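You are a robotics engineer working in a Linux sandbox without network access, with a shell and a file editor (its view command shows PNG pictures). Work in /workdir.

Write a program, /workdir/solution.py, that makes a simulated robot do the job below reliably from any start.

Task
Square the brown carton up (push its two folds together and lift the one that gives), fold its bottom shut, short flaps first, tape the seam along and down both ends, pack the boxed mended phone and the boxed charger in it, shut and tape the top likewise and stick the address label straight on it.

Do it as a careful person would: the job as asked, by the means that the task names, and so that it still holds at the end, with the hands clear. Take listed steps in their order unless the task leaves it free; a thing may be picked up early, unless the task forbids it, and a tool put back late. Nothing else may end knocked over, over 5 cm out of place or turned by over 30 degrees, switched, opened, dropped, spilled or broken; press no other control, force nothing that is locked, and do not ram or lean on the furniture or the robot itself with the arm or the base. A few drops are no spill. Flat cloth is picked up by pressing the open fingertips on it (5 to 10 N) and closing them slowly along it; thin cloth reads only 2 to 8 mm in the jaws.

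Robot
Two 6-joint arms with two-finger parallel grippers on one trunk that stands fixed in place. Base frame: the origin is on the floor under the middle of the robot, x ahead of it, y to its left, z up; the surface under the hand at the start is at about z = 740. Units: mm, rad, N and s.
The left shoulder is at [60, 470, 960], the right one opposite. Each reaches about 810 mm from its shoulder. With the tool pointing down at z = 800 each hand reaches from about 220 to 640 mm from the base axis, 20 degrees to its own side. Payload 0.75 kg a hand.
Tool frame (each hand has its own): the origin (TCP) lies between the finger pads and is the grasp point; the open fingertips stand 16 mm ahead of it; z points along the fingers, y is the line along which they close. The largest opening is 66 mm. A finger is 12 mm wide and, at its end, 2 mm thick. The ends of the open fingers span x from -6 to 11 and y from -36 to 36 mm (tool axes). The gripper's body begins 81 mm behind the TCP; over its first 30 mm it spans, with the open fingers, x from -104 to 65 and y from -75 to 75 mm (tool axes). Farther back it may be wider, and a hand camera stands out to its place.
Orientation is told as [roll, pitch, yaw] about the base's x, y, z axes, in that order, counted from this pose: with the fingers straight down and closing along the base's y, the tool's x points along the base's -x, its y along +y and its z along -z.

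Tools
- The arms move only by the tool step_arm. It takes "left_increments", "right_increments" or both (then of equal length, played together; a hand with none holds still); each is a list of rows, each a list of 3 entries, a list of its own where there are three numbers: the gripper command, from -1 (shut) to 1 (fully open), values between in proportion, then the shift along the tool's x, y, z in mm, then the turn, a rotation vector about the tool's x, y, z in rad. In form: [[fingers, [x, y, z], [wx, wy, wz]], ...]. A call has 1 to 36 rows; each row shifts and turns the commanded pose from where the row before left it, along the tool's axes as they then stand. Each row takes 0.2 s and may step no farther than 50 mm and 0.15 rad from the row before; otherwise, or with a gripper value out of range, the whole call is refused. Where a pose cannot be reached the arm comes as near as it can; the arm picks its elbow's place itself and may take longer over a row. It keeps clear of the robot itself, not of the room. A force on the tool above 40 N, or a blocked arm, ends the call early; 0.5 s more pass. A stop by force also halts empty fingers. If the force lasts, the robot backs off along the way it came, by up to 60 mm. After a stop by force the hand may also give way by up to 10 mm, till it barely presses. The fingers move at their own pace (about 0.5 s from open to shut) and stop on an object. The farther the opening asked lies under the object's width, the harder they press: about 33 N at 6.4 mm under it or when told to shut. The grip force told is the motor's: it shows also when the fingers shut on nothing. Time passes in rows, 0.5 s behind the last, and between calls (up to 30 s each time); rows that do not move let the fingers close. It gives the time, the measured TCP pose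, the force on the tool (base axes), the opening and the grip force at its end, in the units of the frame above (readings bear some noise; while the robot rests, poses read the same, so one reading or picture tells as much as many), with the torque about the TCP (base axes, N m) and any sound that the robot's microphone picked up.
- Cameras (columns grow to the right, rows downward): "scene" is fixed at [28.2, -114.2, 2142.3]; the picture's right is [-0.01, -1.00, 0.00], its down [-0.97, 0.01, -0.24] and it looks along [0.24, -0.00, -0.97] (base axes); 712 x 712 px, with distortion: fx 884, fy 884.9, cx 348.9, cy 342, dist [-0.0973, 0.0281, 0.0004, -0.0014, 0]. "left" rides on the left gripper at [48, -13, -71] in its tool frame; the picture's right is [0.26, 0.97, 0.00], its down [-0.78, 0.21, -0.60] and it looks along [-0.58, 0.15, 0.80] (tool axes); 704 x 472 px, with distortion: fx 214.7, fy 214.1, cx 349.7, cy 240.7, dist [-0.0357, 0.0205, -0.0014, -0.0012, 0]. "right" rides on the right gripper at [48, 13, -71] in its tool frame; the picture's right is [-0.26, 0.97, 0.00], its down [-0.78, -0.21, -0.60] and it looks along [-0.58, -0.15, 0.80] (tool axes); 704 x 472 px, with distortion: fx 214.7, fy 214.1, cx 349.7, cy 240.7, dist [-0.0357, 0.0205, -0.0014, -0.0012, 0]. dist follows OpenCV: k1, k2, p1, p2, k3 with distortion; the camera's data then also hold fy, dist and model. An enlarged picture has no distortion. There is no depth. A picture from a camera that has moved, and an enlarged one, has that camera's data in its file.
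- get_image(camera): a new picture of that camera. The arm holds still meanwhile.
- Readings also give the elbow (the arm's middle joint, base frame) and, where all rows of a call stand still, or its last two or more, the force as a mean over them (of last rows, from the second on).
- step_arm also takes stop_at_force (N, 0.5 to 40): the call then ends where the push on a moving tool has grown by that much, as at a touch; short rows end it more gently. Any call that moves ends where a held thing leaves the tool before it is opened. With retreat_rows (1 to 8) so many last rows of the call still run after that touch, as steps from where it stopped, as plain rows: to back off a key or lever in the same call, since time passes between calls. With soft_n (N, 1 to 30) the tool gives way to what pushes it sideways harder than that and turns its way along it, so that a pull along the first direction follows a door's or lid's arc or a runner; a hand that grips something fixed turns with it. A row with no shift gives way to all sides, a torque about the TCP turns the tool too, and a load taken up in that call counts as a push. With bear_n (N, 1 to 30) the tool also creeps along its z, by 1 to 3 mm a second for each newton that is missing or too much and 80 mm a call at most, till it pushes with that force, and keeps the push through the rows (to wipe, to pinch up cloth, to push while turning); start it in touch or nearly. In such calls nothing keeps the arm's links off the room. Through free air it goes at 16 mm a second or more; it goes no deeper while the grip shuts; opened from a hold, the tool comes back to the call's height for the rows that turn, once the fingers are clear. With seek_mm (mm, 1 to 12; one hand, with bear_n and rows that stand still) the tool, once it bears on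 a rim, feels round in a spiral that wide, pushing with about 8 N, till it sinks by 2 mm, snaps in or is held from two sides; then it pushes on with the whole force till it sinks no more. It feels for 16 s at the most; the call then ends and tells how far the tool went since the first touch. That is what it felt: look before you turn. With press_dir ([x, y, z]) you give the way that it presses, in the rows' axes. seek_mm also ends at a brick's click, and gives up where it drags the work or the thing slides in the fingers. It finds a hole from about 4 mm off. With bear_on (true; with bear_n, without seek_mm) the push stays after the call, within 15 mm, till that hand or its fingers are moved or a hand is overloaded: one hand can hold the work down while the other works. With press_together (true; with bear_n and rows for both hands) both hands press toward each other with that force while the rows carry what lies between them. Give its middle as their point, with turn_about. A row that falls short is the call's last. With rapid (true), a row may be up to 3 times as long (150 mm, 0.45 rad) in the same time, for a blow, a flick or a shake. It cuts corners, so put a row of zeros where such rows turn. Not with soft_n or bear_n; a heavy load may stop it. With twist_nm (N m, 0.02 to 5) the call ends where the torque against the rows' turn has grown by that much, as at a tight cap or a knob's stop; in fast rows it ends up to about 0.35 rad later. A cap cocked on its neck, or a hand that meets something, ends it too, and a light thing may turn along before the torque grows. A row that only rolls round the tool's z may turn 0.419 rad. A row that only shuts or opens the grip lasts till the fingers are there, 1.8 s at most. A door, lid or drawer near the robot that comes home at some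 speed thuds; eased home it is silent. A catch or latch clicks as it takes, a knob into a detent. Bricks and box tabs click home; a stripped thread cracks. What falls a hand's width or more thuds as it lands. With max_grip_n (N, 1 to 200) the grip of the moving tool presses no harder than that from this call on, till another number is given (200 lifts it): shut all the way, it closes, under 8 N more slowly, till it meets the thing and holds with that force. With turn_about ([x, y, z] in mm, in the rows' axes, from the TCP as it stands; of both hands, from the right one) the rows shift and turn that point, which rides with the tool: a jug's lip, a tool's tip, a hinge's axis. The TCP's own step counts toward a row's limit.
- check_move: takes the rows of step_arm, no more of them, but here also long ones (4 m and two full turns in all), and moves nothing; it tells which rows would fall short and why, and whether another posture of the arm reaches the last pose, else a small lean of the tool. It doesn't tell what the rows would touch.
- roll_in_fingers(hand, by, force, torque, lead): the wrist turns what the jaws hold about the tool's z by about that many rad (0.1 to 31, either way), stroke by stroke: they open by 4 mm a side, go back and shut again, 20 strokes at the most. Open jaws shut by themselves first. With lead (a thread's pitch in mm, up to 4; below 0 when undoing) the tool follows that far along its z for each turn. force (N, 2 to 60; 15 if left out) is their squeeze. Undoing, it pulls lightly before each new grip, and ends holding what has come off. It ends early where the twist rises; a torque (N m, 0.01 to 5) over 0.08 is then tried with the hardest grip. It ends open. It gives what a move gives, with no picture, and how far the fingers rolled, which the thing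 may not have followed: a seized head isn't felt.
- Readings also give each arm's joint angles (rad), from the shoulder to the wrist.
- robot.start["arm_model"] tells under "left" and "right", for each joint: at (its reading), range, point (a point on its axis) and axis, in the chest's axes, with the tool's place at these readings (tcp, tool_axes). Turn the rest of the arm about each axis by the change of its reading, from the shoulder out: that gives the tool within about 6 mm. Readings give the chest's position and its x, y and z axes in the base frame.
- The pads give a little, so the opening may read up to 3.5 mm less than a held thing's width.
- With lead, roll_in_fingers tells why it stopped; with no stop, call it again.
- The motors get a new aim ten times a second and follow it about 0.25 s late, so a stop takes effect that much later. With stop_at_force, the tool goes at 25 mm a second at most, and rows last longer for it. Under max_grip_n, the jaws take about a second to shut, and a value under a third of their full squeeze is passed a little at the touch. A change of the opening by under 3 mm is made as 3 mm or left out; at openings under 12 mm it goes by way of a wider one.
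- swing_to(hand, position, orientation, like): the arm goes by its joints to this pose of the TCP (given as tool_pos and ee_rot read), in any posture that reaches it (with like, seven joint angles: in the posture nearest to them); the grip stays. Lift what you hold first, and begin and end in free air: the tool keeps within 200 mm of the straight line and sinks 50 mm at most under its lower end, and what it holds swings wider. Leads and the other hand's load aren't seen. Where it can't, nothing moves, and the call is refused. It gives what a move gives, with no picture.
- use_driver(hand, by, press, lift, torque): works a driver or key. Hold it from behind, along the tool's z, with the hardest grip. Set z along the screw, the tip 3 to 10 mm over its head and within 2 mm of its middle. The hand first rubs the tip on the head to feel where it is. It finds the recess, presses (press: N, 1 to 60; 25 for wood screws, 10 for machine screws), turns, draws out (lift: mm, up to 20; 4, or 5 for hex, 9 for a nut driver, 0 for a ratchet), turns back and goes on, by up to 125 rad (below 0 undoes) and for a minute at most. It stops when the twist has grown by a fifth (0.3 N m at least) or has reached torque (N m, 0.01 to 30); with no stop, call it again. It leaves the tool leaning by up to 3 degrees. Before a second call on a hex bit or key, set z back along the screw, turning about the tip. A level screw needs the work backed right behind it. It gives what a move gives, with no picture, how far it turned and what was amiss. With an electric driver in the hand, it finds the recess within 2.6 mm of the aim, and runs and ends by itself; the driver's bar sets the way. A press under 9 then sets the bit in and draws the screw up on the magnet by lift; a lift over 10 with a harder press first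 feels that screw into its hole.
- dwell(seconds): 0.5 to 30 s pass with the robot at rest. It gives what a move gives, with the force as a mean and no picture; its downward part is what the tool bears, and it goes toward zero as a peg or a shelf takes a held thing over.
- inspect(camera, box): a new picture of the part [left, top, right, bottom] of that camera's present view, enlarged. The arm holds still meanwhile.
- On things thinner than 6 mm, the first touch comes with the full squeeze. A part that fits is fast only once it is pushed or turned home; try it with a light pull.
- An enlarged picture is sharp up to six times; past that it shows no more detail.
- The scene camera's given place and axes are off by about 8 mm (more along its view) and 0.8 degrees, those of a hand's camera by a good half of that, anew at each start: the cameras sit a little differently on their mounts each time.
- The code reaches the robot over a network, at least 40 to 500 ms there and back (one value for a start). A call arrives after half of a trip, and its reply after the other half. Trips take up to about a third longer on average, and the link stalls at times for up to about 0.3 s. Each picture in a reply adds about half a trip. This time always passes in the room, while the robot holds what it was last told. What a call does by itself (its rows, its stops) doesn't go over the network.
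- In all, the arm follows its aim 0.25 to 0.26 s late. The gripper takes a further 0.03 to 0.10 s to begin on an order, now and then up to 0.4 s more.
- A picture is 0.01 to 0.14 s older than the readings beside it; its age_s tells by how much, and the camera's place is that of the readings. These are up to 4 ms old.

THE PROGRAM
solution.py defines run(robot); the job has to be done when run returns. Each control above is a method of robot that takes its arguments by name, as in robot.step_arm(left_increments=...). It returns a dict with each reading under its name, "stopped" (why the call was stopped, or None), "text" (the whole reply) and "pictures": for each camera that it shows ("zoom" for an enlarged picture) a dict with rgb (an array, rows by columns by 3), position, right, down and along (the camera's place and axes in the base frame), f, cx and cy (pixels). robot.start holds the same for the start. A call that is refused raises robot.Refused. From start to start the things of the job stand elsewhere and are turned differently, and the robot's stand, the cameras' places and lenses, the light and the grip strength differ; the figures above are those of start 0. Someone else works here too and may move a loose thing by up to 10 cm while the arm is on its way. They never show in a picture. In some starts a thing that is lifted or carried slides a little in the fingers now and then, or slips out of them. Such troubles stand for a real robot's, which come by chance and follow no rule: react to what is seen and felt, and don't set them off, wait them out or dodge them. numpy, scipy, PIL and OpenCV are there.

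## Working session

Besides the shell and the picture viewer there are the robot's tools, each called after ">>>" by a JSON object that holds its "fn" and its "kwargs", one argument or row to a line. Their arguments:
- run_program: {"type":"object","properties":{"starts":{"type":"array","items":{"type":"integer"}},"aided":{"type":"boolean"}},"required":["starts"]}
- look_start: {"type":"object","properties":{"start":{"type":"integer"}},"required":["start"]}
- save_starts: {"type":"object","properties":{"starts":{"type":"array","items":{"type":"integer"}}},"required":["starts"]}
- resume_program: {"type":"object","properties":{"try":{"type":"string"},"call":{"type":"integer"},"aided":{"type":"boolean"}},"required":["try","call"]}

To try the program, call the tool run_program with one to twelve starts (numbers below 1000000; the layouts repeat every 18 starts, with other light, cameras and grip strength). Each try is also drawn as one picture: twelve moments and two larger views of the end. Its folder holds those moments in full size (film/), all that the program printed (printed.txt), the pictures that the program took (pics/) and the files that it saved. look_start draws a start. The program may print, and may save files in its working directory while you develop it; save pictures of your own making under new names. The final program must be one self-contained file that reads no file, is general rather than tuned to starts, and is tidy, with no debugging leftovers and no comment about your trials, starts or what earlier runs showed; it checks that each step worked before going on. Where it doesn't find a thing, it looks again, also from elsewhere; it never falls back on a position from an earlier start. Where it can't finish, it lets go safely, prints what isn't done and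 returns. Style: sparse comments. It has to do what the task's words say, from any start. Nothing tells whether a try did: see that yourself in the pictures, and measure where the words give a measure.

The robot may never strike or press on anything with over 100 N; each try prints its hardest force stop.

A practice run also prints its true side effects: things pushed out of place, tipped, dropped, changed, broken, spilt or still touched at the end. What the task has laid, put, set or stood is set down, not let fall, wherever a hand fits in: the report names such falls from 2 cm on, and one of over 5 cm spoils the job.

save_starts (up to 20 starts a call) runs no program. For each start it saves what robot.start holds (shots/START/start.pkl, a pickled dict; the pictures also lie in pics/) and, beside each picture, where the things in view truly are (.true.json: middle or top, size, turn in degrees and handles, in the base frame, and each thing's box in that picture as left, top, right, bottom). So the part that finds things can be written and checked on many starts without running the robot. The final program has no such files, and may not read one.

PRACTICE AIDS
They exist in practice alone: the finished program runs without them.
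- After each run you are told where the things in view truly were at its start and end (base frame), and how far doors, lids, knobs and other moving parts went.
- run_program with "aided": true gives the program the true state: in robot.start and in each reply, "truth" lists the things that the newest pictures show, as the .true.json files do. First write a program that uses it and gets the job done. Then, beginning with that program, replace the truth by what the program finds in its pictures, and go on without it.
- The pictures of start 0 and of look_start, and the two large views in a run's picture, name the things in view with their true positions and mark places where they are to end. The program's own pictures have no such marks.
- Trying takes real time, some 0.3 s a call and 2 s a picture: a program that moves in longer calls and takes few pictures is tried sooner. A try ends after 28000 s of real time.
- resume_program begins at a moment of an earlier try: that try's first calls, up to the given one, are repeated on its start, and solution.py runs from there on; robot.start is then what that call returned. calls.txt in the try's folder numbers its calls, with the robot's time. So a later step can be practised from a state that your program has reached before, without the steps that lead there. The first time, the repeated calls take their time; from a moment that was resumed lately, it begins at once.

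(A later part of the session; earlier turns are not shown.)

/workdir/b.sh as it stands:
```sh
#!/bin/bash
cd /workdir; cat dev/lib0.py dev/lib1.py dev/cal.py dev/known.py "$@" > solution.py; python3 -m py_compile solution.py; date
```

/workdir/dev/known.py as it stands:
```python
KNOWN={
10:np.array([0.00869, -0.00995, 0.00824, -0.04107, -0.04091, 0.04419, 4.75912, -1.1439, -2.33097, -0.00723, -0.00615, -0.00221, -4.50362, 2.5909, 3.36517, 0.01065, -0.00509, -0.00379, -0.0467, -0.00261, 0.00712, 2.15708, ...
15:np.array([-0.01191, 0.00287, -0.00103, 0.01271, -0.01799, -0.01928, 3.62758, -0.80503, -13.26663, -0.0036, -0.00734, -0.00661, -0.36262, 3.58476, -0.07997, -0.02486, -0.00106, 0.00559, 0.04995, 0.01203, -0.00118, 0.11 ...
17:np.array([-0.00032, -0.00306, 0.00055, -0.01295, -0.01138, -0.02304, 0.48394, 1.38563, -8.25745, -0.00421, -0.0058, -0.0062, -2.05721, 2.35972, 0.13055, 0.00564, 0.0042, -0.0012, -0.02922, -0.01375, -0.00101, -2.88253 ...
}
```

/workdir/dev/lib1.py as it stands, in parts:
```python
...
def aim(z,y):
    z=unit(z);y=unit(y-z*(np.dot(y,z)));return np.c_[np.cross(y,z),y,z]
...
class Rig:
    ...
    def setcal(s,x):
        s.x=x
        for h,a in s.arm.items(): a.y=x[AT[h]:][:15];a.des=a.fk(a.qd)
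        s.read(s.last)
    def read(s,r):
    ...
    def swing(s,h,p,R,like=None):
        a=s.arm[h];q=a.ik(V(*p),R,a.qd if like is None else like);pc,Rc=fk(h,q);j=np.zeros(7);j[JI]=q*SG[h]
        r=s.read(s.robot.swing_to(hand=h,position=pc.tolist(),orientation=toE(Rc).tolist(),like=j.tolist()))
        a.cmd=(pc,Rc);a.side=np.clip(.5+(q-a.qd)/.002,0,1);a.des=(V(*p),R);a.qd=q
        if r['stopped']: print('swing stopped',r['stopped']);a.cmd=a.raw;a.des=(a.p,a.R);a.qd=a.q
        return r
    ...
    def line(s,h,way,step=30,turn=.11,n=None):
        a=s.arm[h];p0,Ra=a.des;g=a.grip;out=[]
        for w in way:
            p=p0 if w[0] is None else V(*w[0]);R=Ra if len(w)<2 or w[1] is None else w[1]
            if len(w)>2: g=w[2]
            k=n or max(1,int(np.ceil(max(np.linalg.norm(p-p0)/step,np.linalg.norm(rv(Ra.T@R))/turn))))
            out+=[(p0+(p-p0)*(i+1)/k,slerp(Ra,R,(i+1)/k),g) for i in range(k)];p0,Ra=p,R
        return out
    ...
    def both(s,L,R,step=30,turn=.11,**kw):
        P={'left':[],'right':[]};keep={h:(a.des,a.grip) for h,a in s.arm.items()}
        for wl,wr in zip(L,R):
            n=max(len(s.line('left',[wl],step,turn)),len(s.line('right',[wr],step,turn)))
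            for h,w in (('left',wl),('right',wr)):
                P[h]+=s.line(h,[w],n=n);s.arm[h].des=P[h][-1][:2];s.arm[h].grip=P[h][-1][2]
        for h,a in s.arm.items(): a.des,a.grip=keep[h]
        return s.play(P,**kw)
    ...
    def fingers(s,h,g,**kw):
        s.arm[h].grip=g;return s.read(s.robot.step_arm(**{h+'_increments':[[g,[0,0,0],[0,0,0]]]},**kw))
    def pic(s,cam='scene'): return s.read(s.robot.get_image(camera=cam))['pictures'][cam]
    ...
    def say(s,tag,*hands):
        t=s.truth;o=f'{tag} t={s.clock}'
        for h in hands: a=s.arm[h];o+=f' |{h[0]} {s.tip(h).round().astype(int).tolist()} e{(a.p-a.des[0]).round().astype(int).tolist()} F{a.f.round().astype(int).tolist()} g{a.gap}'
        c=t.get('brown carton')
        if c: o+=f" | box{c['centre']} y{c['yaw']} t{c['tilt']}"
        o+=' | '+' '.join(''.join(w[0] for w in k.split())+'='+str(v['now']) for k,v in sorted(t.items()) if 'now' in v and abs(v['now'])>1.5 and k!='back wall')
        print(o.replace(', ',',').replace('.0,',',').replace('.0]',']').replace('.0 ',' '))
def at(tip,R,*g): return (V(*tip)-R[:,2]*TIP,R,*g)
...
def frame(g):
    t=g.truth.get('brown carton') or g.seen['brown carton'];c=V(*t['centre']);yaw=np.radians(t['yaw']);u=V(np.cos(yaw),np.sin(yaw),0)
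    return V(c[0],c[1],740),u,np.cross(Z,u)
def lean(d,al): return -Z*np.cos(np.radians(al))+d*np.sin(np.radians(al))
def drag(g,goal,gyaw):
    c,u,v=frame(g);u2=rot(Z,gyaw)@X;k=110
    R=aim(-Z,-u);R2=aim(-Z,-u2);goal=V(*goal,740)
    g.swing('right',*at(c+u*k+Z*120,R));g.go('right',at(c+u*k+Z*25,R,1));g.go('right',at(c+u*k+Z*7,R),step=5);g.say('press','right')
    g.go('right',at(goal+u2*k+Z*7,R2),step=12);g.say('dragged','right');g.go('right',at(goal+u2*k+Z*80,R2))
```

View /workdir/pics/m.png

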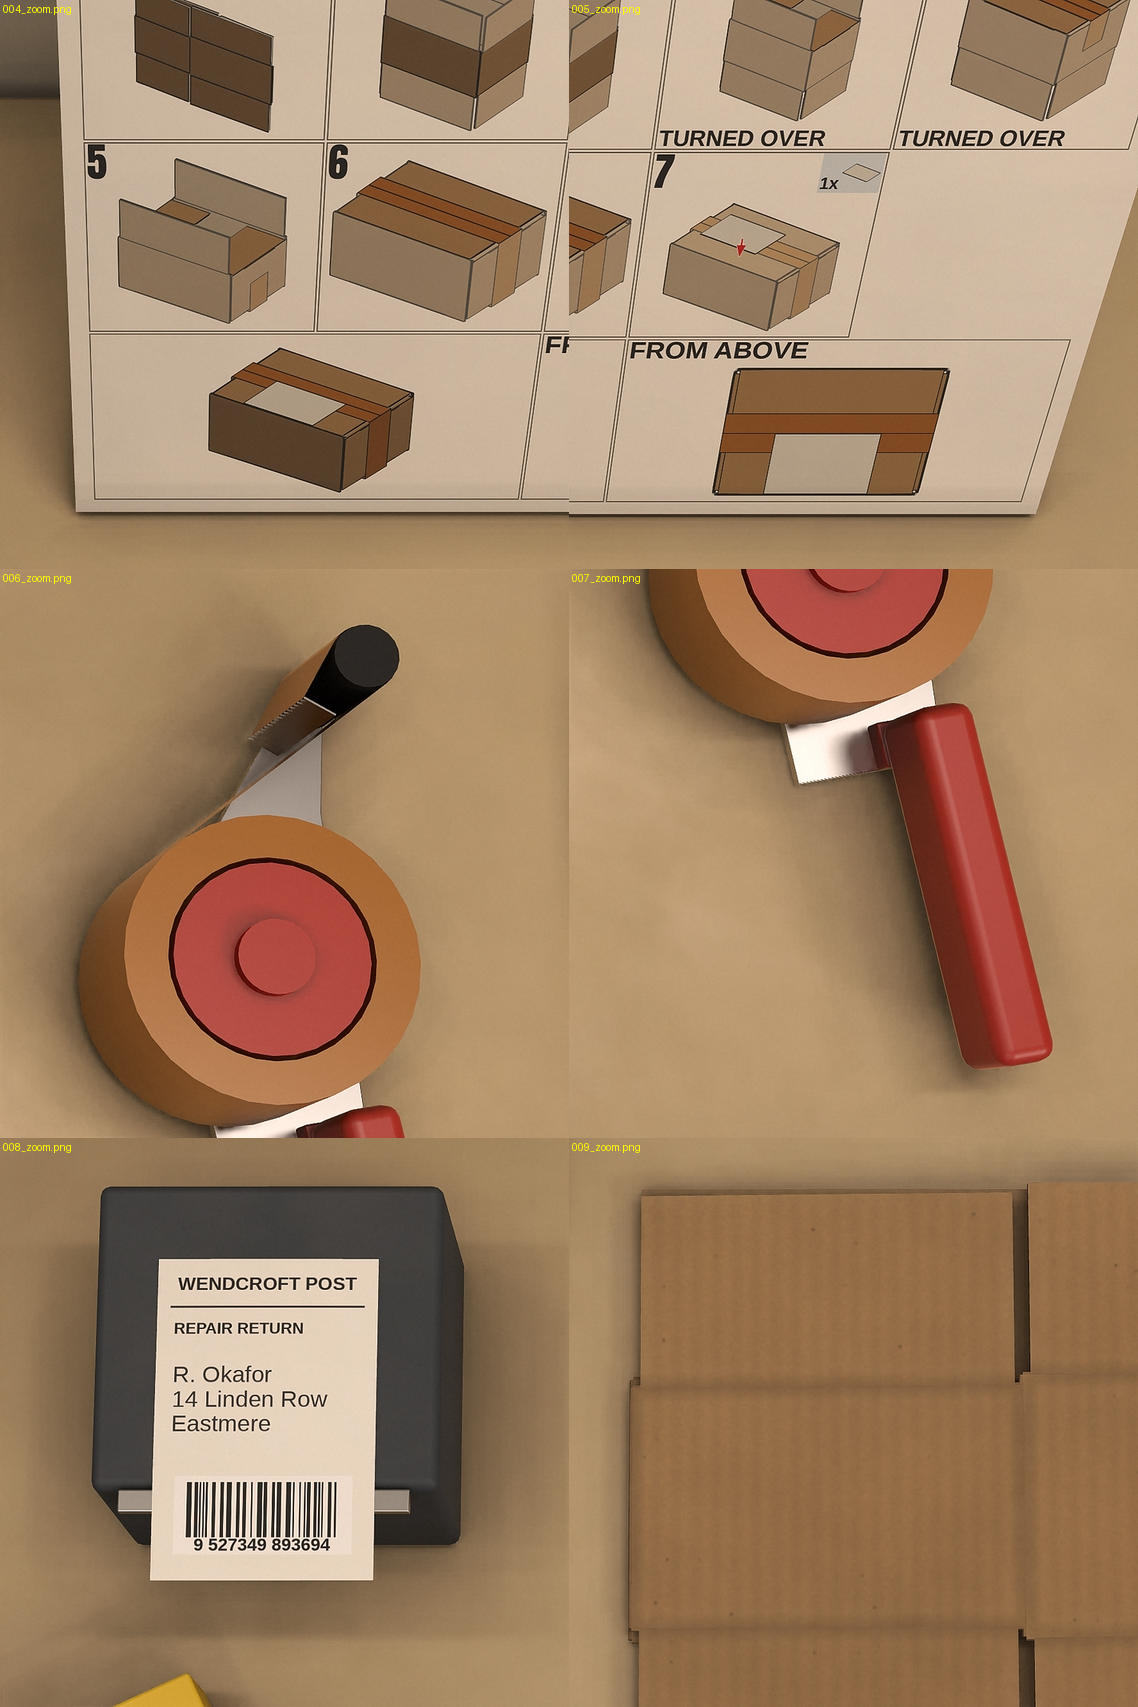

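```bash
cd /workdir && cat > dev/e7.py <<'EOF'
def run(robot):
    g=Rig(robot);g.setcal(KNOWN[17])
    drag(g,(345,-150),-90)
    c,u,v=frame(g);A=c-u*111;C=c+u*261
    RL=aim(lean(u,28),-u);RR=aim(lean(-u,14),-u)
    g.arm['left'].grip=-1;g.fingers('left',-1);g.fingers('right',-1)
    g.swing('left',*at(A-u*12+Z*120,RL)[:2]);g.both([at(A-u*12+Z*30,RL)],[at(C+u*12+Z*30,RR)])
    g.both([at(A-u*12+Z*1,RL),at(A-u*5-Z*1,RL)],[at(C+u*12+Z*4,RR),at(C+u*5+Z*4,RR)],step=6);g.say('near','left','right')
    g.both([at(A+u*4-Z*1,RL)],[at(C-u*6+Z*4,RR)],step=4);g.say('push','left','right')
    g.both([at(A+u*8-Z*1,RL)],[at(C-u*14+Z*4,RR)],step=4);g.say('more','left','right')
    g.both([at(A+u*8-Z*1,RL)],[at(C-u*14+Z*14,RR)],step=4);g.say('lift','left','right')
    def pose(th,pre,shift,tl,tr,low):
        a=A+u*shift;k=a+u*(222+150*np.cos(np.radians(th)))+Z*(150*np.sin(np.radians(th))+4)
        return at(a+u*(pre-2)-Z*1,aim(lean(u,tl),-u)),at(k-u*(pre*1.5-3)-Z*low,aim(lean(-u,tr),-u))
    def to(*ps,step=8):
        P=[pose(*p) for p in ps];g.both([p[0] for p in P],[p[1] for p in P],step=step)
    for p in ((12,8,0,28,14,9),(20,5,2,28,16,11),(35,3,10,30,20,14),(50,2,22,35,20,17),(70,1,40,42,20,20),(90,1,50,50,20,20)):
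        to(p);g.say(f'th{p[0]}','left','right')
    g.pic('scene');g.pic('left');g.pic('right')
    for th in (100,115,130):
        to((80,-4,50,50,20,20),(55,-4,50,50,20,20));g.say('back','left','right')
        to((70,1,50,50,20,20),(90,1,55,55,20,20),(th,1,60,50+(th-90)*.3,20,20));g.say(f'th{th}','left','right')
    to((100,-4,60,55,20,20),(80,-4,50,50,20,20),(55,-4,50,50,20,20));g.say('back','left','right')
    g.read(robot.dwell(seconds=10));g.say('wait','left','right')
    g.pic('scene')
EOF
./b.sh dev/e7.py
```

```text
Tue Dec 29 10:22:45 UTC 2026
```

>>> {"fn": "run_program", "kwargs": {
  "starts": [17],
  "aided": true
}}

```text
start 17: the program ran to its end; ended at 78 s after 31 calls; force stops 2, the hardest at 53 N; side effects: none; picture: runs/011_start17/film.png
truly, at the start (base frame, mm): brown carton middle [435.0, -138.0, 742.0], turned -92.0 degrees; boxed mended phone middle [252.0, 91.0, 765.0], turned -98.0 degrees; brown carton inside top [390.0, -136.0, 818.0], turned -92.0 degrees; boxed charger middle [347.0, 77.0, 755.0], turned 167.0 degrees; address label middle [523.0, 110.0, 815.0], turned -62.0 degrees; brown carton back wall middle [430.0, -288.0, 751.0], turned to 178.0 degrees (shut 90.0, open 0.0); brown carton back bottom flap middle [341.0, -285.0, 751.0], turned to 0.0 degrees (shut 90.0, open 0.0); brown carton back top flap middle [518.0, -291.0, 751.0], turned to 0.0 degrees (shut 90.0, open 0.0); brown carton front bottom flap middle [346.0, -135.0, 742.0], turned to 0.0 degrees (shut 90.0, open 0.0); brown carton left wall middle [436.0, -103.0, 748.0], turned to 2.0 degrees (shut 90.0, open 0.0); brown carton left bottom flap middle [351.0, -100.0, 748.0], turned to 0.0 degrees (shut 90.0, open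 0.0); brown carton front top flap middle [523.0, -141.0, 742.0], turned to 0.0 degrees (shut 90.0, open 0.0); brown carton left top flap middle [521.0, -106.0, 748.0], turned to 0.0 degrees (shut 90.0, open 0.0); label feeder middle [546.0, 122.0, 777.0], turned -62.0 degrees; red tape gun middle [394.0, -521.0, 769.0], turned 10.0 degrees; leaflet middle [716.0, -282.0, 873.0], turned -97.0 degrees
truly, at the end (base frame, mm): brown carton middle [365.0, -116.0, 742.0], turned -94.0 degrees; boxed mended phone middle [252.0, 91.0, 765.0], turned -98.0 degrees; brown carton inside top [320.0, -113.0, 818.0], turned -94.0 degrees; boxed charger middle [330.0, 67.0, 765.0], turned 178.0 degrees; address label middle [523.0, 110.0, 815.0], turned -62.0 degrees; brown carton left wall middle [367.0, -81.0, 748.0], turned to 2.0 degrees (shut 90.0, open 0.0); brown carton left bottom flap middle [282.0, -75.0, 748.0], turned to 0.2 degrees (shut 90.0, open 0.0); brown carton front bottom flap middle [276.0, -110.0, 742.0], turned to 0.0 degrees (shut 90.0, open 0.0); brown carton left top flap middle [452.0, -87.0, 748.0], turned to 0.2 degrees (shut 90.0, open 0.0); brown carton front top flap middle [453.0, -122.0, 742.0], turned to 0.0 degrees (shut 90.0, open 0.0); red tape gun middle [394.0, -521.0, 769.0], turned 10.0 degrees; brown carton right wall middle [352.0, -301.0, 744.0], turned to 2.0 degrees (shut 90.0, open 0.0); brown carton right bottom flap middle [267.0, -295.0, 744.0], turned to 0.0 degrees (shut 90.0, open 0.0); brown carton back wall middle [354.0, -265.0, 751.0], turned to 178.0 degrees (shut 90.0, open 0.0); brown carton back top flap middle [443.0, -272.0, 751.0], turned to 0.4 degrees (shut 90.0, open 0.0); brown carton back bottom flap middle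 [266.0, -259.0, 751.0], turned to 0.4 degrees (shut 90.0, open 0.0)
truly, parts that move: brown carton back wall turns from 90 (shut) to 0 (open) degrees: 178 at the start, 178 to 178 on the way, 178 at the end; brown carton back bottom flap turns from 90 (shut) to 0 (open) degrees: 0 at the start, 0 to 0.4 on the way, 0.4 at the end; brown carton back top flap turns from 90 (shut) to 0 (open) degrees: 0 at the start, 0 to 0.4 on the way, 0.4 at the end; brown carton front bottom flap turns from 90 (shut) to 0 (open) degrees: 0 at the start, 0 to 0.2 on the way, 0 at the end; brown carton left wall turns from 90 (shut) to 0 (open) degrees: 2 at the start, 2 to 2 on the way, 2 at the end; brown carton left bottom flap turns from 90 (shut) to 0 (open) degrees: 0 at the start, 0 to 0.2 on the way, 0.2 at the end; brown carton front top flap turns from 90 (shut) to 0 (open) degrees: 0 at the start, 0 to 0.2 on the way, 0 at the end; brown carton left top flap turns from 90 (shut) to 0 (open) degrees: 0 at the start, 0 to 0.2 on the way, 0.2 at the end
=2.0
more t=20.4 |l [357,-35,741] e[5,8,2] F[-9,28,14] g0 |r [348,-408,743] e[2,-14,-1] F[-7,-25,14] g0 | box[353,-147,742] y-91 t0 | lw=2.0
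lift t=21.9 |l [358,-35,740] e[6,9,2] F[-9,26,13] g0 |r [347,-407,752] e[1,-13,-2] F[-1,-21,-4] g0 | box[354,-147,745] y-91 t1 | lw=2.0
th12 t=23.2 |l [359,-35,741] e[7,7,2] F[4,4,2] g0 |r [347,-407,765] e[1,-11,-1] F[-1,-12,-4] g0 | box[355,-147,749] y-91 t3 | lw=2.0
th20 t=24.7 |l [359,-35,741] e[7,6,2] F[5,3,2] g0 |r [347,-404,783] e[1,-7,-1] F[-1,-11,-4] g0 | box[355,-146,754] y-91 t6 | lw=2.0
th35 t=26.4 |l [361,-37,741] e[9,10,2] F[-3,18,14] g0 |r [348,-400,816] e[2,-11,0] F[-1,-13,0] g0 | box[356,-146,764] y-91 t11 | lw=2.0
th50 t=28.1 |l [367,-42,741] e[15,16,2] F[-4,30,20] g0 |r [351,-398,843] e[5,-21,2] F[-2,-28,3] g0 | box[361,-149,772] y-92 t16 | lw=2.0
STOP stopped in row 1 (left hand): the force on the tool passed its limit at 50 N (the readings are from after the stop); the commanded pose is now the measured one
th70 t=29.1 |l [367,-43,741] e[0,0,0] F[0,0,4] g0 |r [352,-399,845] e[0,0,0] F[2,0,1] g0 | box[362,-150,773] y-92 t16 | lw=2.0
STOP stopped in row 6 (left hand): the force on the tool passed its limit at 53 N (the readings are from after the stop); the commanded pose is now the measured one
th90 t=31.2 |l [380,-43,746] e[0,0,0] F[1,0,5] g0 |r [362,-395,863] e[0,0,0] F[2,0,2] g0 | box[373,-150,779] y-92 t19 | lw=2.0
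back t=36.9 |l [367,-85,775] e[15,-5,36] F[2,6,19] g0 |r [345,-403,848] e[0,0,1] F[0,0,2] g0 | box[365,-116,742] y-94 t0 | lw=2 rw=2.0
th100 t=40.7 |l [360,-109,782] e[8,-14,42] F[-3,5,19] g0 |r [348,-294,873] e[1,0,1] F[-4,-2,0] g0 | box[365,-116,742] y-94 t0 | lw=2 rw=2.0
back t=44.8 |l [364,-89,775] e[12,-8,36] F[4,-4,5] g0 |r [345,-403,848] e[-1,0,1] F[0,0,2] g0 | box[365,-116,742] y-94 t0 | lw=2 rw=2.0
th115 t=49.7 |l [361,-111,788] e[10,-15,48] F[-2,2,21] g0 |r [348,-256,862] e[0,0,2] F[-4,-2,1] g0 | box[365,-116,742] y-94 t0 | lw=2 rw=2.0
back t=54.6 |l [354,-90,767] e[3,-10,27] F[4,-6,2] g0 |r [344,-402,849] e[-2,1,2] F[0,0,3] g0 | box[365,-116,742] y-94 t0 | lw=2 rw=2.0
th130 t=60.5 |l [359,-101,769] e[8,-5,30] F[-2,6,18] g0 |r [348,-223,841] e[-1,0,2] F[-4,-3,1] g0 | box[365,-116,742] y-94 t0 | lw=2 rw=2.0
back t=66.7 |l [351,-83,751] e[0,-3,12] F[4,-3,-4] g0 |r [344,-402,849] e[-2,1,2] F[0,0,2] g0 | box[365,-116,742] y-94 t0 | lw=2 rw=2.0
wait t=77.6 |l [351,-84,754] e[0,-3,15] F[2,-2,-3] g0 |r [342,-403,847] e[-3,0,0] F[-1,0,2] g0 | box[365,-116,742] y-94 t0 | lw=2 rw=2.0
```

```bash
cd /workdir && cat > dev/e8.py <<'EOF'
def run(robot):
    g=Rig(robot);g.setcal(KNOWN[17])
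    drag(g,(345,-150),-90)
    first=True
    # left: (tilt, gap, height, axis)  right: likewise
    LO_=(18,66,1,'u');RO=(12,66,10,'u')
    for l,r in ((LO_,(14,0,3,'u')),(LO_,(5,0,3,'u')),(LO_,(-4,0,3,'u')),(LO_,(-6,66,3,'v')),((28,0,0,'u'),RO),((36,0,0,'u'),RO),((20,66,0,'v'),RO),((20,66,0,'v'),(-6,66,3,'v'))):
        c,u,v=frame(g);A=c-u*110;C=c+u*260
        def mk(d,t,gap,h,ax,sgn):
            R=aim(lean(d,t),-u) if ax=='u' else aim(lean(d,t),v*sgn)
            off=R[:,1]*gap/2*np.sign(R[:,1]@d) if ax=='u' else R[:,0]*6
            if ax=='v': assert R[:,0]@d<0
            return lambda p,dz=0:at(p+off+Z*(h+dz),R,gap/33-1)
        L=mk(u,*l,1);R=mk(-u,*r,-1)
        if first: g.swing('left',*L(A-u*10+Z*120)[:2]);first=False
        g.both([L(A-u*14+Z*60)],[R(C+u*14+Z*60)])
        g.both([L(A-u*14,20),L(A-u*14),L(A-u*6)],[R(C+u*14,20),R(C+u*14),R(C+u*6)],step=6)
        g.both([L(A+u*3)],[R(C-u*6)],step=4)
        g.both([L(A+u*8)],[R(C-u*16)],step=4);g.say(f'{l},{r}\n  ','left','right')
        g.both([L(A+u*8)],[R(C-u*16,12)],step=4);g.say('  ','left','right')
        g.both([L(A+u*8),L(A-u*14),L(A-u*14,20),L(A-u*14,60)],[R(C-u*16),R(C+u*14),R(C+u*14,20),R(C+u*14,60)],step=8)
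EOF
./b.sh dev/e8.py
```

```text
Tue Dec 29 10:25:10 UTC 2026
```

>>> {"fn": "run_program", "kwargs": {
  "starts": [17],
  "aided": true
}}

```text
start 17: the program ran to its end; ended at 126 s after 54 calls; force stops 0; side effects: none; picture: runs/012_start17/film.png
truly, at the start (base frame, mm): brown carton middle [435.0, -138.0, 742.0], turned -92.0 degrees; boxed mended phone middle [252.0, 91.0, 765.0], turned -98.0 degrees; brown carton inside top [390.0, -136.0, 818.0], turned -92.0 degrees; boxed charger middle [347.0, 77.0, 755.0], turned 167.0 degrees; address label middle [523.0, 110.0, 815.0], turned -62.0 degrees; brown carton back wall middle [430.0, -288.0, 751.0], turned to 178.0 degrees (shut 90.0, open 0.0); brown carton back bottom flap middle [341.0, -285.0, 751.0], turned to 0.0 degrees (shut 90.0, open 0.0); brown carton back top flap middle [518.0, -291.0, 751.0], turned to 0.0 degrees (shut 90.0, open 0.0); brown carton front bottom flap middle [346.0, -135.0, 742.0], turned to 0.0 degrees (shut 90.0, open 0.0); brown carton left wall middle [436.0, -103.0, 748.0], turned to 2.0 degrees (shut 90.0, open 0.0); brown carton left bottom flap middle [351.0, -100.0, 748.0], turned to 0.0 degrees (shut 90.0, open 0.0); brown carton front top flap middle [523.0, -141.0, 742.0], turned to 0.0 degrees (shut 90.0, open 0.0); brown carton left top flap middle [521.0, -106.0, 748.0], turned to 0.0 degrees (shut 90.0, open 0.0); label feeder middle [546.0, 122.0, 777.0], turned -62.0 degrees; red tape gun middle [394.0, -521.0, 769.0], turned 10.0 degrees; leaflet middle [716.0, -282.0, 873.0], turned -97.0 degrees
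truly, at the end (base frame, mm): brown carton middle [377.0, -129.0, 742.0], turned -95.0 degrees; boxed mended phone middle [252.0, 91.0, 765.0], turned -98.0 degrees; brown carton inside top [332.0, -125.0, 818.0], turned -95.0 degrees; boxed charger middle [347.0, 72.0, 755.0], turned 165.0 degrees; address label middle [523.0, 110.0, 815.0], turned -62.0 degrees; brown carton left wall middle [380.0, -94.0, 748.0], turned to 2.0 degrees (shut 90.0, open 0.0); brown carton right wall middle [362.0, -313.0, 744.0], turned to 2.0 degrees (shut 90.0, open 0.0); red tape gun middle [394.0, -521.0, 769.0], turned 10.0 degrees; brown carton left top flap middle [464.0, -100.0, 748.0], turned to -0.0 degrees (shut 90.0, open 0.0); brown carton left bottom flap middle [295.0, -87.0, 748.0], turned to 0.0 degrees (shut 90.0, open 0.0); brown carton back wall middle [365.0, -278.0, 751.0], turned to 178.0 degrees (shut 90.0, open 0.0); brown carton right bottom flap middle [277.0, -306.0, 744.0], turned to 0.1 degrees (shut 90.0, open 0.0); brown carton front top flap middle [465.0, -136.0, 742.0], turned to 0.4 degrees (shut 90.0, open 0.0); brown carton back bottom flap middle [276.0, -271.0, 751.0], turned to 0.0 degrees (shut 90.0, open 0.0); brown carton back top flap middle [453.0, -285.0, 751.0], turned to 0.0 degrees (shut 90.0, open 0.0); brown carton front bottom flap middle [288.0, -121.0, 742.0], turned to 0.1 degrees (shut 90.0, open 0.0)
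truly, parts that move: brown carton back wall turns from 90 (shut) to 0 (open) degrees: 178 at the start, 174.1 to 178 on the way, 178 at the end; brown carton back bottom flap turns from 90 (shut) to 0 (open) degrees: 0 at the start, 0 to 0 on the way, 0 at the end; brown carton back top flap turns from 90 (shut) to 0 (open) degrees: 0 at the start, 0 to 0 on the way, 0 at the end; brown carton front bottom flap turns from 90 (shut) to 0 (open) degrees: 0 at the start, 0 to 0.1 on the way, 0.1 at the end; brown carton left wall turns from 90 (shut) to 0 (open) degrees: 2 at the start, 2 to 5.9 on the way, 2 at the end; brown carton left bottom flap turns from 90 (shut) to 0 (open) degrees: 0 at the start, 0 to 0 on the way, 0 at the end; brown carton front top flap turns from 90 (shut) to 0 (open) degrees: 0 at the start, 0 to 0.4 on the way, 0.4 at the end; brown carton left top flap turns from 90 (shut) to 0 (open) degrees: 0 at the start, 0 to 0 on the way, -0 at the end
59,752] e[3,1,5] F[6,4,2] g66 | box[351,-147,743] y-91 t1 | lw=2.0
(18,66,1,'u'),(14,0,3,'u')
   t=18.7 |l [359,-66,750] e[7,11,-1] F[-9,28,9] g66.1 |r [348,-406,742] e[2,-14,-1] F[-6,-24,14] g0 | box[357,-145,742] y-91 t0 | lw=2.0
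   t=20.1 |l [360,-65,750] e[8,12,-1] F[-8,27,10] g66.1 |r [347,-405,753] e[1,-13,-2] F[0,-20,-3] g0 | box[357,-144,745] y-92 t2 | lw=2.0
(18,66,1,'u'),(5,0,3,'u')
   t=31.5 |l [366,-63,751] e[8,11,0] F[-9,27,9] g66.1 |r [347,-404,743] e[-1,-15,0] F[-8,-22,10] g0 | box[362,-141,742] y-93 t0 | lw=2.0
   t=32.9 |l [367,-62,750] e[9,12,-1] F[-7,26,9] g66.1 |r [346,-402,754] e[-1,-13,-1] F[-2,-19,-5] g0 | box[363,-141,745] y-93 t2 | lw=2.0
(18,66,1,'u'),(-4,0,3,'u')
   t=44.2 |l [370,-59,750] e[6,11,-1] F[-9,28,10] g66.1 |r [349,-402,743] e[-3,-17,0] F[-8,-23,11] g0 | box[366,-137,742] y-94 t0 | lw=2.0
   t=45.6 |l [370,-58,751] e[7,11,0] F[-9,28,9] g66.1 |r [350,-401,752] e[-3,-16,-3] F[-1,-19,-4] g0 | box[367,-137,745] y-94 t2 | lw=2.0
(18,66,1,'u'),(-6,66,3,'v')
   t=60.2 |l [376,-58,751] e[6,9,0] F[-8,23,7] g66 |r [343,-400,744] e[-4,-13,0] F[-9,-19,10] g65.6 | box[370,-136,742] y-95 t0 | lw=2.0
   t=61.6 |l [377,-57,751] e[7,9,0] F[-7,23,6] g66 |r [343,-399,752] e[-4,-12,-4] F[-2,-15,-4] g65.8 | box[371,-136,744] y-95 t1 | lw=2.0
(28,0,0,'u'),(12,66,10,'u')
   t=75.7 |l [383,-25,741] e[5,9,1] F[-8,22,10] g0 |r [355,-362,756] e[-1,-15,-1] F[-10,-21,12] g66.1 | box[374,-136,742] y-95 t0 | lw=2.0
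   t=77.2 |l [383,-25,741] e[6,9,1] F[-8,22,10] g0 |r [354,-361,766] e[-1,-13,-3] F[-1,-18,-4] g66.1 | box[374,-136,742] y-95 t0 | lw=5.8
(36,0,0,'u'),(12,66,10,'u')
   t=89.1 |l [390,-24,741] e[7,9,1] F[-7,22,9] g0 |r [354,-361,756] e[-1,-14,-1] F[-9,-22,10] g66.1 | box[378,-135,742] y-95 t0 | lw=2.0
   t=90.5 |l [391,-24,741] e[8,9,1] F[-7,22,10] g0 |r [352,-359,765] e[-3,-13,-4] F[-3,-18,-5] g66.1 | box[378,-135,742] y-96 t0 | lw=5.3
(20,66,0,'v'),(12,66,10,'u')
   t=104.9 |l [393,-19,743] e[6,8,6] F[-11,25,14] g65.9 |r [358,-356,757] e[-1,-11,0] F[-6,-16,7] g66 | box[378,-131,742] y-95 t0 | lw=2.0
   t=106.4 |l [393,-19,743] e[6,8,6] F[-10,24,14] g66 |r [356,-355,767] e[-2,-10,-2] F[0,-12,-5] g66 | box[377,-131,742] y-95 t0 | lw=5.9
(20,66,0,'v'),(-6,66,3,'v')
   t=120.5 |l [395,-17,744] e[9,7,6] F[-6,20,12] g66 |r [350,-391,742] e[-5,-11,-1] F[-6,-15,2] g65.8 | box[376,-128,745] y-95 t2 | lw=2.0
   t=121.9 |l [396,-17,744] e[9,7,6] F[-6,18,12] g66 |r [351,-391,754] e[-4,-11,-2] F[-1,-13,-5] g65.8 | box[376,-128,748] y-95 t1 | lw=2.0
```

```bash
cd /workdir && cat > dev/e7.py <<'EOF'
def run(robot):
    g=Rig(robot);g.setcal(KNOWN[17])
    drag(g,(345,-150),-90)
    c,u,v=frame(g);A=c-u*110;C=c+u*260
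    def pose(th,pre,shift,tl,tr,low):
        a=A+u*shift;k=a+u*(220+150*np.cos(np.radians(th)))+Z*(150*np.sin(np.radians(th))+5)
        RR=aim(lean(-u,tr),-u)
        return at(a+u*(pre*.4-2),aim(lean(u,tl),-u),-1),at(k-u*(pre*.6-2-3.6*np.sin(np.radians(th)))-Z*low+RR[:,1]*33,RR,1)
    def to(*ps,step=8):
        P=[pose(*p) for p in ps];g.both([p[0] for p in P],[p[1] for p in P],step=step)
    g.fingers('left',-1)
    l,r=pose(2,-20,0,28,12,0)
    g.swing('left',l[0]+Z*120,l[1]);g.both([(l[0]+Z*20,*l[1:])],[(r[0]+Z*20,*r[1:])])
    to((2,-20,0,28,12,0),(2,-4,0,28,12,0),step=6);g.say('near','left','right')
    to((2,14,0,28,12,0),(2,28,0,28,12,0),step=4);g.say('push','left','right')
    for p in ((7,26,0,28,12,0),(14,18,0,28,14,0),(22,12,2,28,16,1),(35,8,10,30,20,3),(50,6,22,35,22,8),(70,4,45,42,25,15),(90,3,60,48,25,18)):
        to(p);g.say(f'th{p[0]}','left','right')
        if p[0]==14 and g.truth['left wall']['now']<5: return
    g.pic('scene');g.pic('left');g.pic('right')
    for th in (100,110,120):
        to((80,-4,60,48,25,18),(55,-4,60,48,25,18));g.say('back','left','right')
        to((70,1,60,48,25,18),(90,2,60,50,25,18),(th,2,60,50,25,18));g.say(f'th{th}','left','right')
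    to((100,-4,60,50,25,18),(80,-4,60,48,25,18),(55,-4,60,48,25,18));g.say('back','left','right')
    g.read(robot.dwell(seconds=10));g.say('wait','left','right')
    g.pic('scene')
EOF
./b.sh dev/e7.py
```

```text
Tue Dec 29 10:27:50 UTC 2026
```

>>> {"fn": "run_program", "kwargs": {
  "starts": [17],
  "aided": true
}}

```text
start 17: the program ran to its end; ended at 70 s after 29 calls; force stops 3, the hardest at 46 N; side effects: ship gun was pushed out of place; ship carton right is still touched; ship carton back is still touched; picture: runs/013_start17/film.png
truly, at the start (base frame, mm): brown carton middle [435.0, -138.0, 742.0], turned -92.0 degrees; boxed mended phone middle [252.0, 91.0, 765.0], turned -98.0 degrees; brown carton inside top [390.0, -136.0, 818.0], turned -92.0 degrees; boxed charger middle [347.0, 77.0, 755.0], turned 167.0 degrees; address label middle [523.0, 110.0, 815.0], turned -62.0 degrees; brown carton back wall middle [430.0, -288.0, 751.0], turned to 178.0 degrees (shut 90.0, open 0.0); brown carton back bottom flap middle [341.0, -285.0, 751.0], turned to 0.0 degrees (shut 90.0, open 0.0); brown carton back top flap middle [518.0, -291.0, 751.0], turned to 0.0 degrees (shut 90.0, open 0.0); brown carton front bottom flap middle [346.0, -135.0, 742.0], turned to 0.0 degrees (shut 90.0, open 0.0); brown carton left wall middle [436.0, -103.0, 748.0], turned to 2.0 degrees (shut 90.0, open 0.0); brown carton left bottom flap middle [351.0, -100.0, 748.0], turned to 0.0 degrees (shut 90.0, open 0.0); brown carton front top flap middle [523.0, -141.0, 742.0], turned to 0.0 degrees (shut 90.0, open 0.0); brown carton left top flap middle [521.0, -106.0, 748.0], turned to 0.0 degrees (shut 90.0, open 0.0); label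 feeder middle [546.0, 122.0, 777.0], turned -62.0 degrees; red tape gun middle [394.0, -521.0, 769.0], turned 10.0 degrees; leaflet middle [716.0, -282.0, 873.0], turned -97.0 degrees
truly, at the end (base frame, mm): brown carton middle [345.0, -398.0, 742.0], turned -90.0 degrees; boxed mended phone middle [252.0, 91.0, 765.0], turned -98.0 degrees; brown carton inside top [300.0, -398.0, 818.0], turned -90.0 degrees; boxed charger middle [357.0, 87.0, 755.0], turned 168.0 degrees; address label middle [523.0, 110.0, 815.0], turned -62.0 degrees; brown carton back wall middle [345.0, -296.0, 855.0], turned to 47.2 degrees (shut 90.0, open 0.0); brown carton right wall middle [345.0, -459.0, 800.0], turned to 132.8 degrees (shut 90.0, open 0.0); brown carton back top flap middle [434.0, -296.0, 855.0], turned to 0.0 degrees (shut 90.0, open 0.0); brown carton back bottom flap middle [256.0, -296.0, 855.0], turned to 0.0 degrees (shut 90.0, open 0.0); brown carton right top flap middle [430.0, -458.0, 799.0], turned to 1.6 degrees (shut 90.0, open 0.0); brown carton right bottom flap middle [260.0, -459.0, 800.0], turned to -0.0 degrees (shut 90.0, open 0.0); brown carton left wall middle [345.0, -236.0, 797.0], turned to 132.8 degrees (shut 90.0, open 0.0); brown carton left top flap middle [430.0, -236.0, 797.0], turned to 0.0 degrees (shut 90.0, open 0.0); brown carton front bottom flap middle [256.0, -399.0, 742.0], turned to 0.5 degrees (shut 90.0, open 0.0); brown carton left bottom flap middle [260.0, -236.0, 797.0], turned to 0.0 degrees (shut 90.0, open 0.0); red tape gun middle [387.0, -571.0, 769.0], turned 1.0 degrees
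truly, parts that move: brown carton back wall turns from 90 (shut) to 0 (open) degrees: 178 at the start, 45 to 178 on the way, 47.2 at the end; brown carton back bottom flap turns from 90 (shut) to 0 (open) degrees: 0 at the start, 0 to 0 on the way, 0 at the end; brown carton back top flap turns from 90 (shut) to 0 (open) degrees: 0 at the start, 0 to 0 on the way, 0 at the end; brown carton front bottom flap turns from 90 (shut) to 0 (open) degrees: 0 at the start, 0 to 0.5 on the way, 0.5 at the end; brown carton left wall turns from 90 (shut) to 0 (open) degrees: 2 at the start, 2 to 135 on the way, 132.8 at the end; brown carton left bottom flap turns from 90 (shut) to 0 (open) degrees: 0 at the start, 0 to 0 on the way, 0 at the end; brown carton front top flap turns from 90 (shut) to 0 (open) degrees: 0 at the start, 0 to 0 on the way, 0 at the end; brown carton left top flap turns from 90 (shut) to 0 (open) degrees: 0 at the start, 0 to 0 on the way, 0 at the end
] F[-1,-14,-5] g66 | box[356,-147,742] y-92 t0 | lw=6.5
th14 t=20.8 |l [363,-35,741] e[10,8,1] F[5,4,0] g0 |r [348,-369,788] e[1,-7,-1] F[4,-8,-2] g66 | box[358,-146,744] y-92 t1 | lw=11.0
th22 t=22.3 |l [363,-35,741] e[10,7,1] F[6,2,-1] g0 |r [347,-367,809] e[0,-5,0] F[0,-5,-3] g66 | box[357,-146,750] y-92 t4 | lw=11.0
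th35 t=23.9 |l [363,-39,741] e[11,9,1] F[1,12,8] g0 |r [348,-366,840] e[0,-8,0] F[-1,-8,-2] g66 | box[358,-150,758] y-92 t9 | lw=11.4
STOP stopped in row 4 (left hand): the force on the tool passed its limit at 44 N (the readings are from after the stop); the commanded pose is now the measured one
th50 t=25.7 |l [364,-45,741] e[0,0,0] F[-1,0,3] g0 |r [351,-355,859] e[0,0,0] F[2,-3,3] g66 | box[359,-157,749] y-92 t3 | lw=33.1
th70 t=27.5 |l [367,-77,754] e[15,5,14] F[-4,19,9] g0 |r [354,-330,894] e[6,-3,9] F[0,-7,9] g66 | box[361,-189,749] y-93 t4 | lw=69.5
th90 t=29.5 |l [369,-91,752] e[16,6,12] F[-4,14,6] g0 |r [359,-291,908] e[10,-1,17] F[-2,-4,21] g65 | box[364,-202,749] y-92 t4 | lw=90.3
back t=34.6 |l [362,-92,750] e[10,1,10] F[6,-2,-5] g0 |r [350,-384,867] e[3,-3,3] F[3,-5,8] g66 | box[358,-203,748] y-92 t3 | lw=49.8 rw=49.8
STOP stopped in row 11 (right hand): the force on the tool passed its limit at 46 N (the readings are from after the stop); the commanded pose is now the measured one
th100 t=37.5 |l [361,-92,747] e[0,0,0] F[0,0,-1] g0 |r [356,-327,901] e[0,0,0] F[1,0,1] g66 | box[359,-202,747] y-91 t2 | lw=74.7 rw=74.7
back t=40.8 |l [358,-92,745] e[5,1,5] F[1,3,0] g0 |r [348,-384,867] e[1,-3,3] F[2,-3,5] g66 | box[354,-203,745] y-92 t2 | lw=49 rw=49.0
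STOP stopped in row 11 (right hand): the force on the tool passed its limit at 46 N (the readings are from after the stop); the commanded pose is now the measured one
th110 t=43.8 |l [360,-93,747] e[0,0,0] F[1,0,-1] g0 |r [356,-327,902] e[0,0,0] F[2,0,0] g66 | box[358,-204,747] y-91 t2 | lw=75.1 rw=75.1
back t=47 |l [359,-93,746] e[7,0,6] F[-3,11,2] g0 |r [350,-383,868] e[2,-3,4] F[2,-4,7] g66 | box[355,-203,746] y-92 t2 | lw=49.9 rw=49.9
th120 t=52.5 |l [366,-86,741] e[14,9,1] F[2,15,-1] g0 |r [359,-230,877] e[9,-14,7] F[-6,-24,13] g66.1 | box[358,-243,756] y-93 t8 | lw=135 rw=135.0
back t=58.1 |l [355,-101,758] e[3,-7,17] F[0,0,-3] g0 |r [346,-376,870] e[-1,4,6] F[4,4,9] g64.9 | box[346,-397,742] y-90 t0 | lw=132 rtf=1.6 rw=132.0
wait t=69 |l [357,-103,763] e[4,-9,23] F[1,-2,-3] g0 |r [345,-376,869] e[-2,4,5] F[1,5,9] g64.8 | box[345,-398,742] y-90 t0 | lw=132.8 rtf=1.6 rw=132.8
```

```bash
cd /workdir && head -6 runs/013_start17/printed.txt; ls runs/013_start17/pics runs/013_start17/film
```

```text
press t=4.6 |r [431,-249,752] e[0,-1,5] F[-4,-3,16] g66 | box[435,-137,742] y-92 t0 | lw=2.0
dragged t=7 |r [349,-258,752] e[4,2,5] F[6,3,2] g66 | box[351,-147,743] y-91 t1 | lw=2.0
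near t=15.7 |l [353,-32,741] e[0,1,1] F[-4,7,3] g0 |r [347,-378,758] e[0,1,1] F[-4,-1,2] g66 | box[351,-147,742] y-91 t0 | lw=2.0
push t=17.9 |l [357,-37,741] e[4,9,1] F[-10,27,14] g0 |r [349,-374,757] e[1,-14,0] F[-8,-22,10] g66.1 | box[354,-148,742] y-91 t0 | lw=2.0
th7 t=19.4 |l [360,-35,741] e[7,10,1] F[2,10,-1] g0 |r [348,-372,768] e[0,-11,-2] F[-1,-14,-5] g66 | box[356,-147,742] y-92 t0 | lw=6.5
th14 t=20.8 |l [363,-35,741] e[10,8,1] F[5,4,0] g0 |r [348,-369,788] e[1,-7,-1] F[4,-8,-2] g66 | box[358,-146,744] y-92 t1 | lw=11.0
runs/013_start17/film:
00_0s.png
01_7s.png
02_14s.png
03_19s.png
04_26s.png
05_30s.png
06_44s.png
07_53s.png
08_58s.png
09_69s.png
10_69s.png
11_70s.png

runs/013_start17/pics:
000_left.json
000_left.png
000_right.json
000_right.png
000_scene.json
000_scene.png
022_scene.json
022_scene.png
023_left.json
023_left.png
024_right.json
024_right.png
038_scene.json
038_scene.png
```

View /workdir/runs/013_start17/film.png

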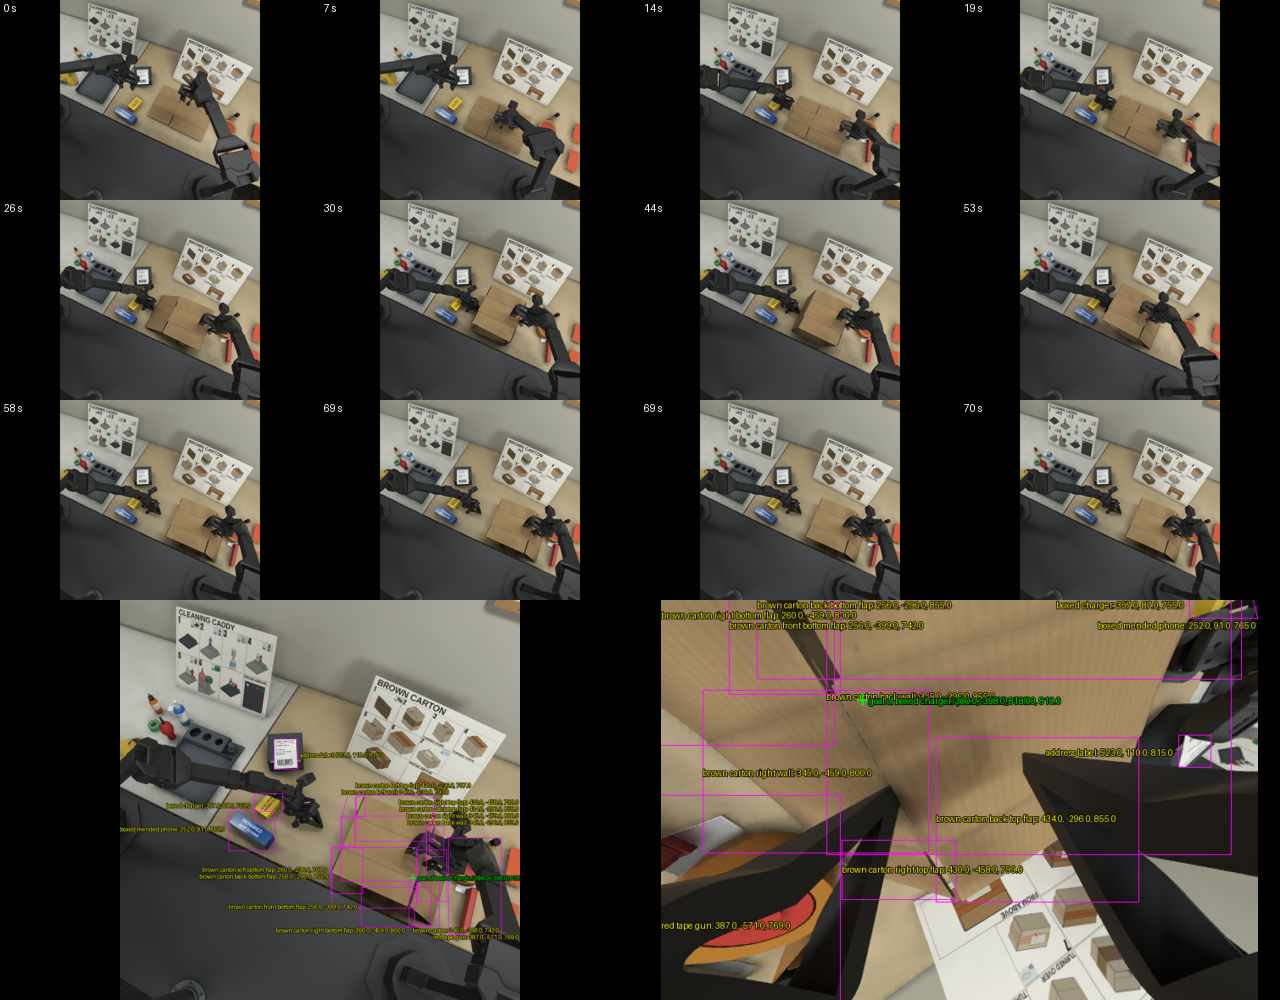

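```bash
cd /workdir && cat > dev/lay.py <<'EOF'
import json,glob,numpy as np,cv2,pickle
def truth(s):
    T={}
    for f in sorted(glob.glob(f'shots/{s}/pics/*.true.json')):
        t=json.load(open(f))
        for x in (t if isinstance(t,list) else t.get('things',t)): T[x['name']]=x
    return T
if __name__=='__main__':
    W=[]
    for s in range(18):
        T=truth(s);im=np.full((300,480,3),255,np.uint8)
        def px(p): return np.int32(np.c_[(600-p[:,1])/3,(950-p[:,0])/3])
        o=f'{s:2d}'
        for n,t in T.items():
            if 'size' not in t or 'centre' not in t: continue
            a=np.radians(t['yaw']);u=np.array([np.cos(a),np.sin(a)]);v=np.array([-u[1],u[0]]);c=np.array(t['centre'][:2]);sx,sy=t['size'][:2]
            if n=='brown carton': c=c+u*75;sx,sy=370,250
            P=np.array([c+u*i*sx/2+v*j*sy/2 for i,j in ((1,1),(1,-1),(-1,-1),(-1,1))])
            col={'brown carton':(0,80,160),'boxed mended phone':(255,0,0),'boxed charger':(0,200,220),'red tape gun':(0,0,255),'label feeder':(0,0,0),'address label':(0,160,0),'leaflet':(200,0,200)}.get(n)
            cv2.polylines(im,[px(P)],True,col or (160,160,160),1,cv2.LINE_AA)
            if col and n!='address label': o+=f" {n.split()[-1][:4]} {t['centre'][0]:.0f},{t['centre'][1]:.0f},{t['yaw']:.0f}"
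        for y in (470,-470): cv2.circle(im,tuple(px(np.array([[60,y]]))[0].tolist()),190,(200,200,200),1)
        cv2.line(im,(0,260),(480,260),(120,120,120));cv2.line(im,(200,0),(200,300),(220,220,220))
        cv2.putText(im,str(s),(5,20),0,.6,(0,0,0));cv2.rectangle(im,(0,0),(479,299),(0,0,0));W.append(im);print(o)
    cv2.imwrite('pics/lay.png',np.vstack([np.hstack(W[i:i+3]) for i in range(0,18,3)]))
EOF
python3 dev/lay.py
```

```text
 0 cart 395,-110,-108 phon 271,123,-80 char 446,204,-162 feed 608,138,-88 gun 394,-471,10
 1 cart 366,-156,-73 phon 498,192,-75 char 375,31,-5 feed 635,112,-112 gun 444,-521,10
 2 cart 418,47,-93 phon 243,255,-87 char 432,240,-80 feed 559,265,-84
 3 cart 480,-30,-90 phon 381,276,-71 char 496,266,115 feed 641,205,-90
 4 cart 503,-60,-83 phon 348,245,93 char 381,102,89 feed 512,171,-81 gun 444,-471,10
 5 cart 355,-84,-102 phon 306,251,176 char 292,110,-80 feed 537,120,-79 gun 394,-471,10
 6 cart 404,-190,-90 phon 298,17,150 char 384,160,1 feed 541,55,-90 gun 394,-571,10 leaf 769,-285,-90
 7 cart 362,-165,-84 phon 337,72,77 char 447,110,86 gun 444,-521,10 feed 574,77,-94 leaf 771,-209,-85
 8 cart 353,-244,-78 phon 374,82,-164 char 289,-34,-26 gun 394,-571,10 feed 562,40,-95 leaf 746,-313,-98
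 9 cart 378,-125,-92 phon 313,136,102 char 458,108,-138 gun 444,-471,10 leaf 745,-247,-92 feed 632,121,-68
10 cart 277,-137,-93 phon 286,149,159 char 272,44,-8 feed 510,111,-108 leaf 619,-195,-89
11 phon 310,161,-51 char 431,193,106 feed 541,105,-90
12 cart 431,-226,-98 phon 349,75,-94 char 478,-39,4 feed 628,25,-121 gun 444,-571,10
13 cart 360,-23,-78 phon 230,230,-100 char 354,252,47 feed 510,264,-112 gun 344,-371,10
14 cart 313,-58,-101 phon 271,124,18 char 282,233,-43 feed 508,153,-122 leaf 662,-229,-94
15 cart 512,-139,-91 phon 450,66,14 char 419,203,89 feed 613,76,-85 gun 494,-521,10
16 cart 434,-3,-96 phon 260,162,-105 char 272,303,-68 feed 451,211,-78 leaf 699,-163,-92
17 cart 435,-138,-92 phon 252,91,-98 char 347,77,167 feed 546,122,-62 gun 394,-521,10 leaf 716,-282,-97
```

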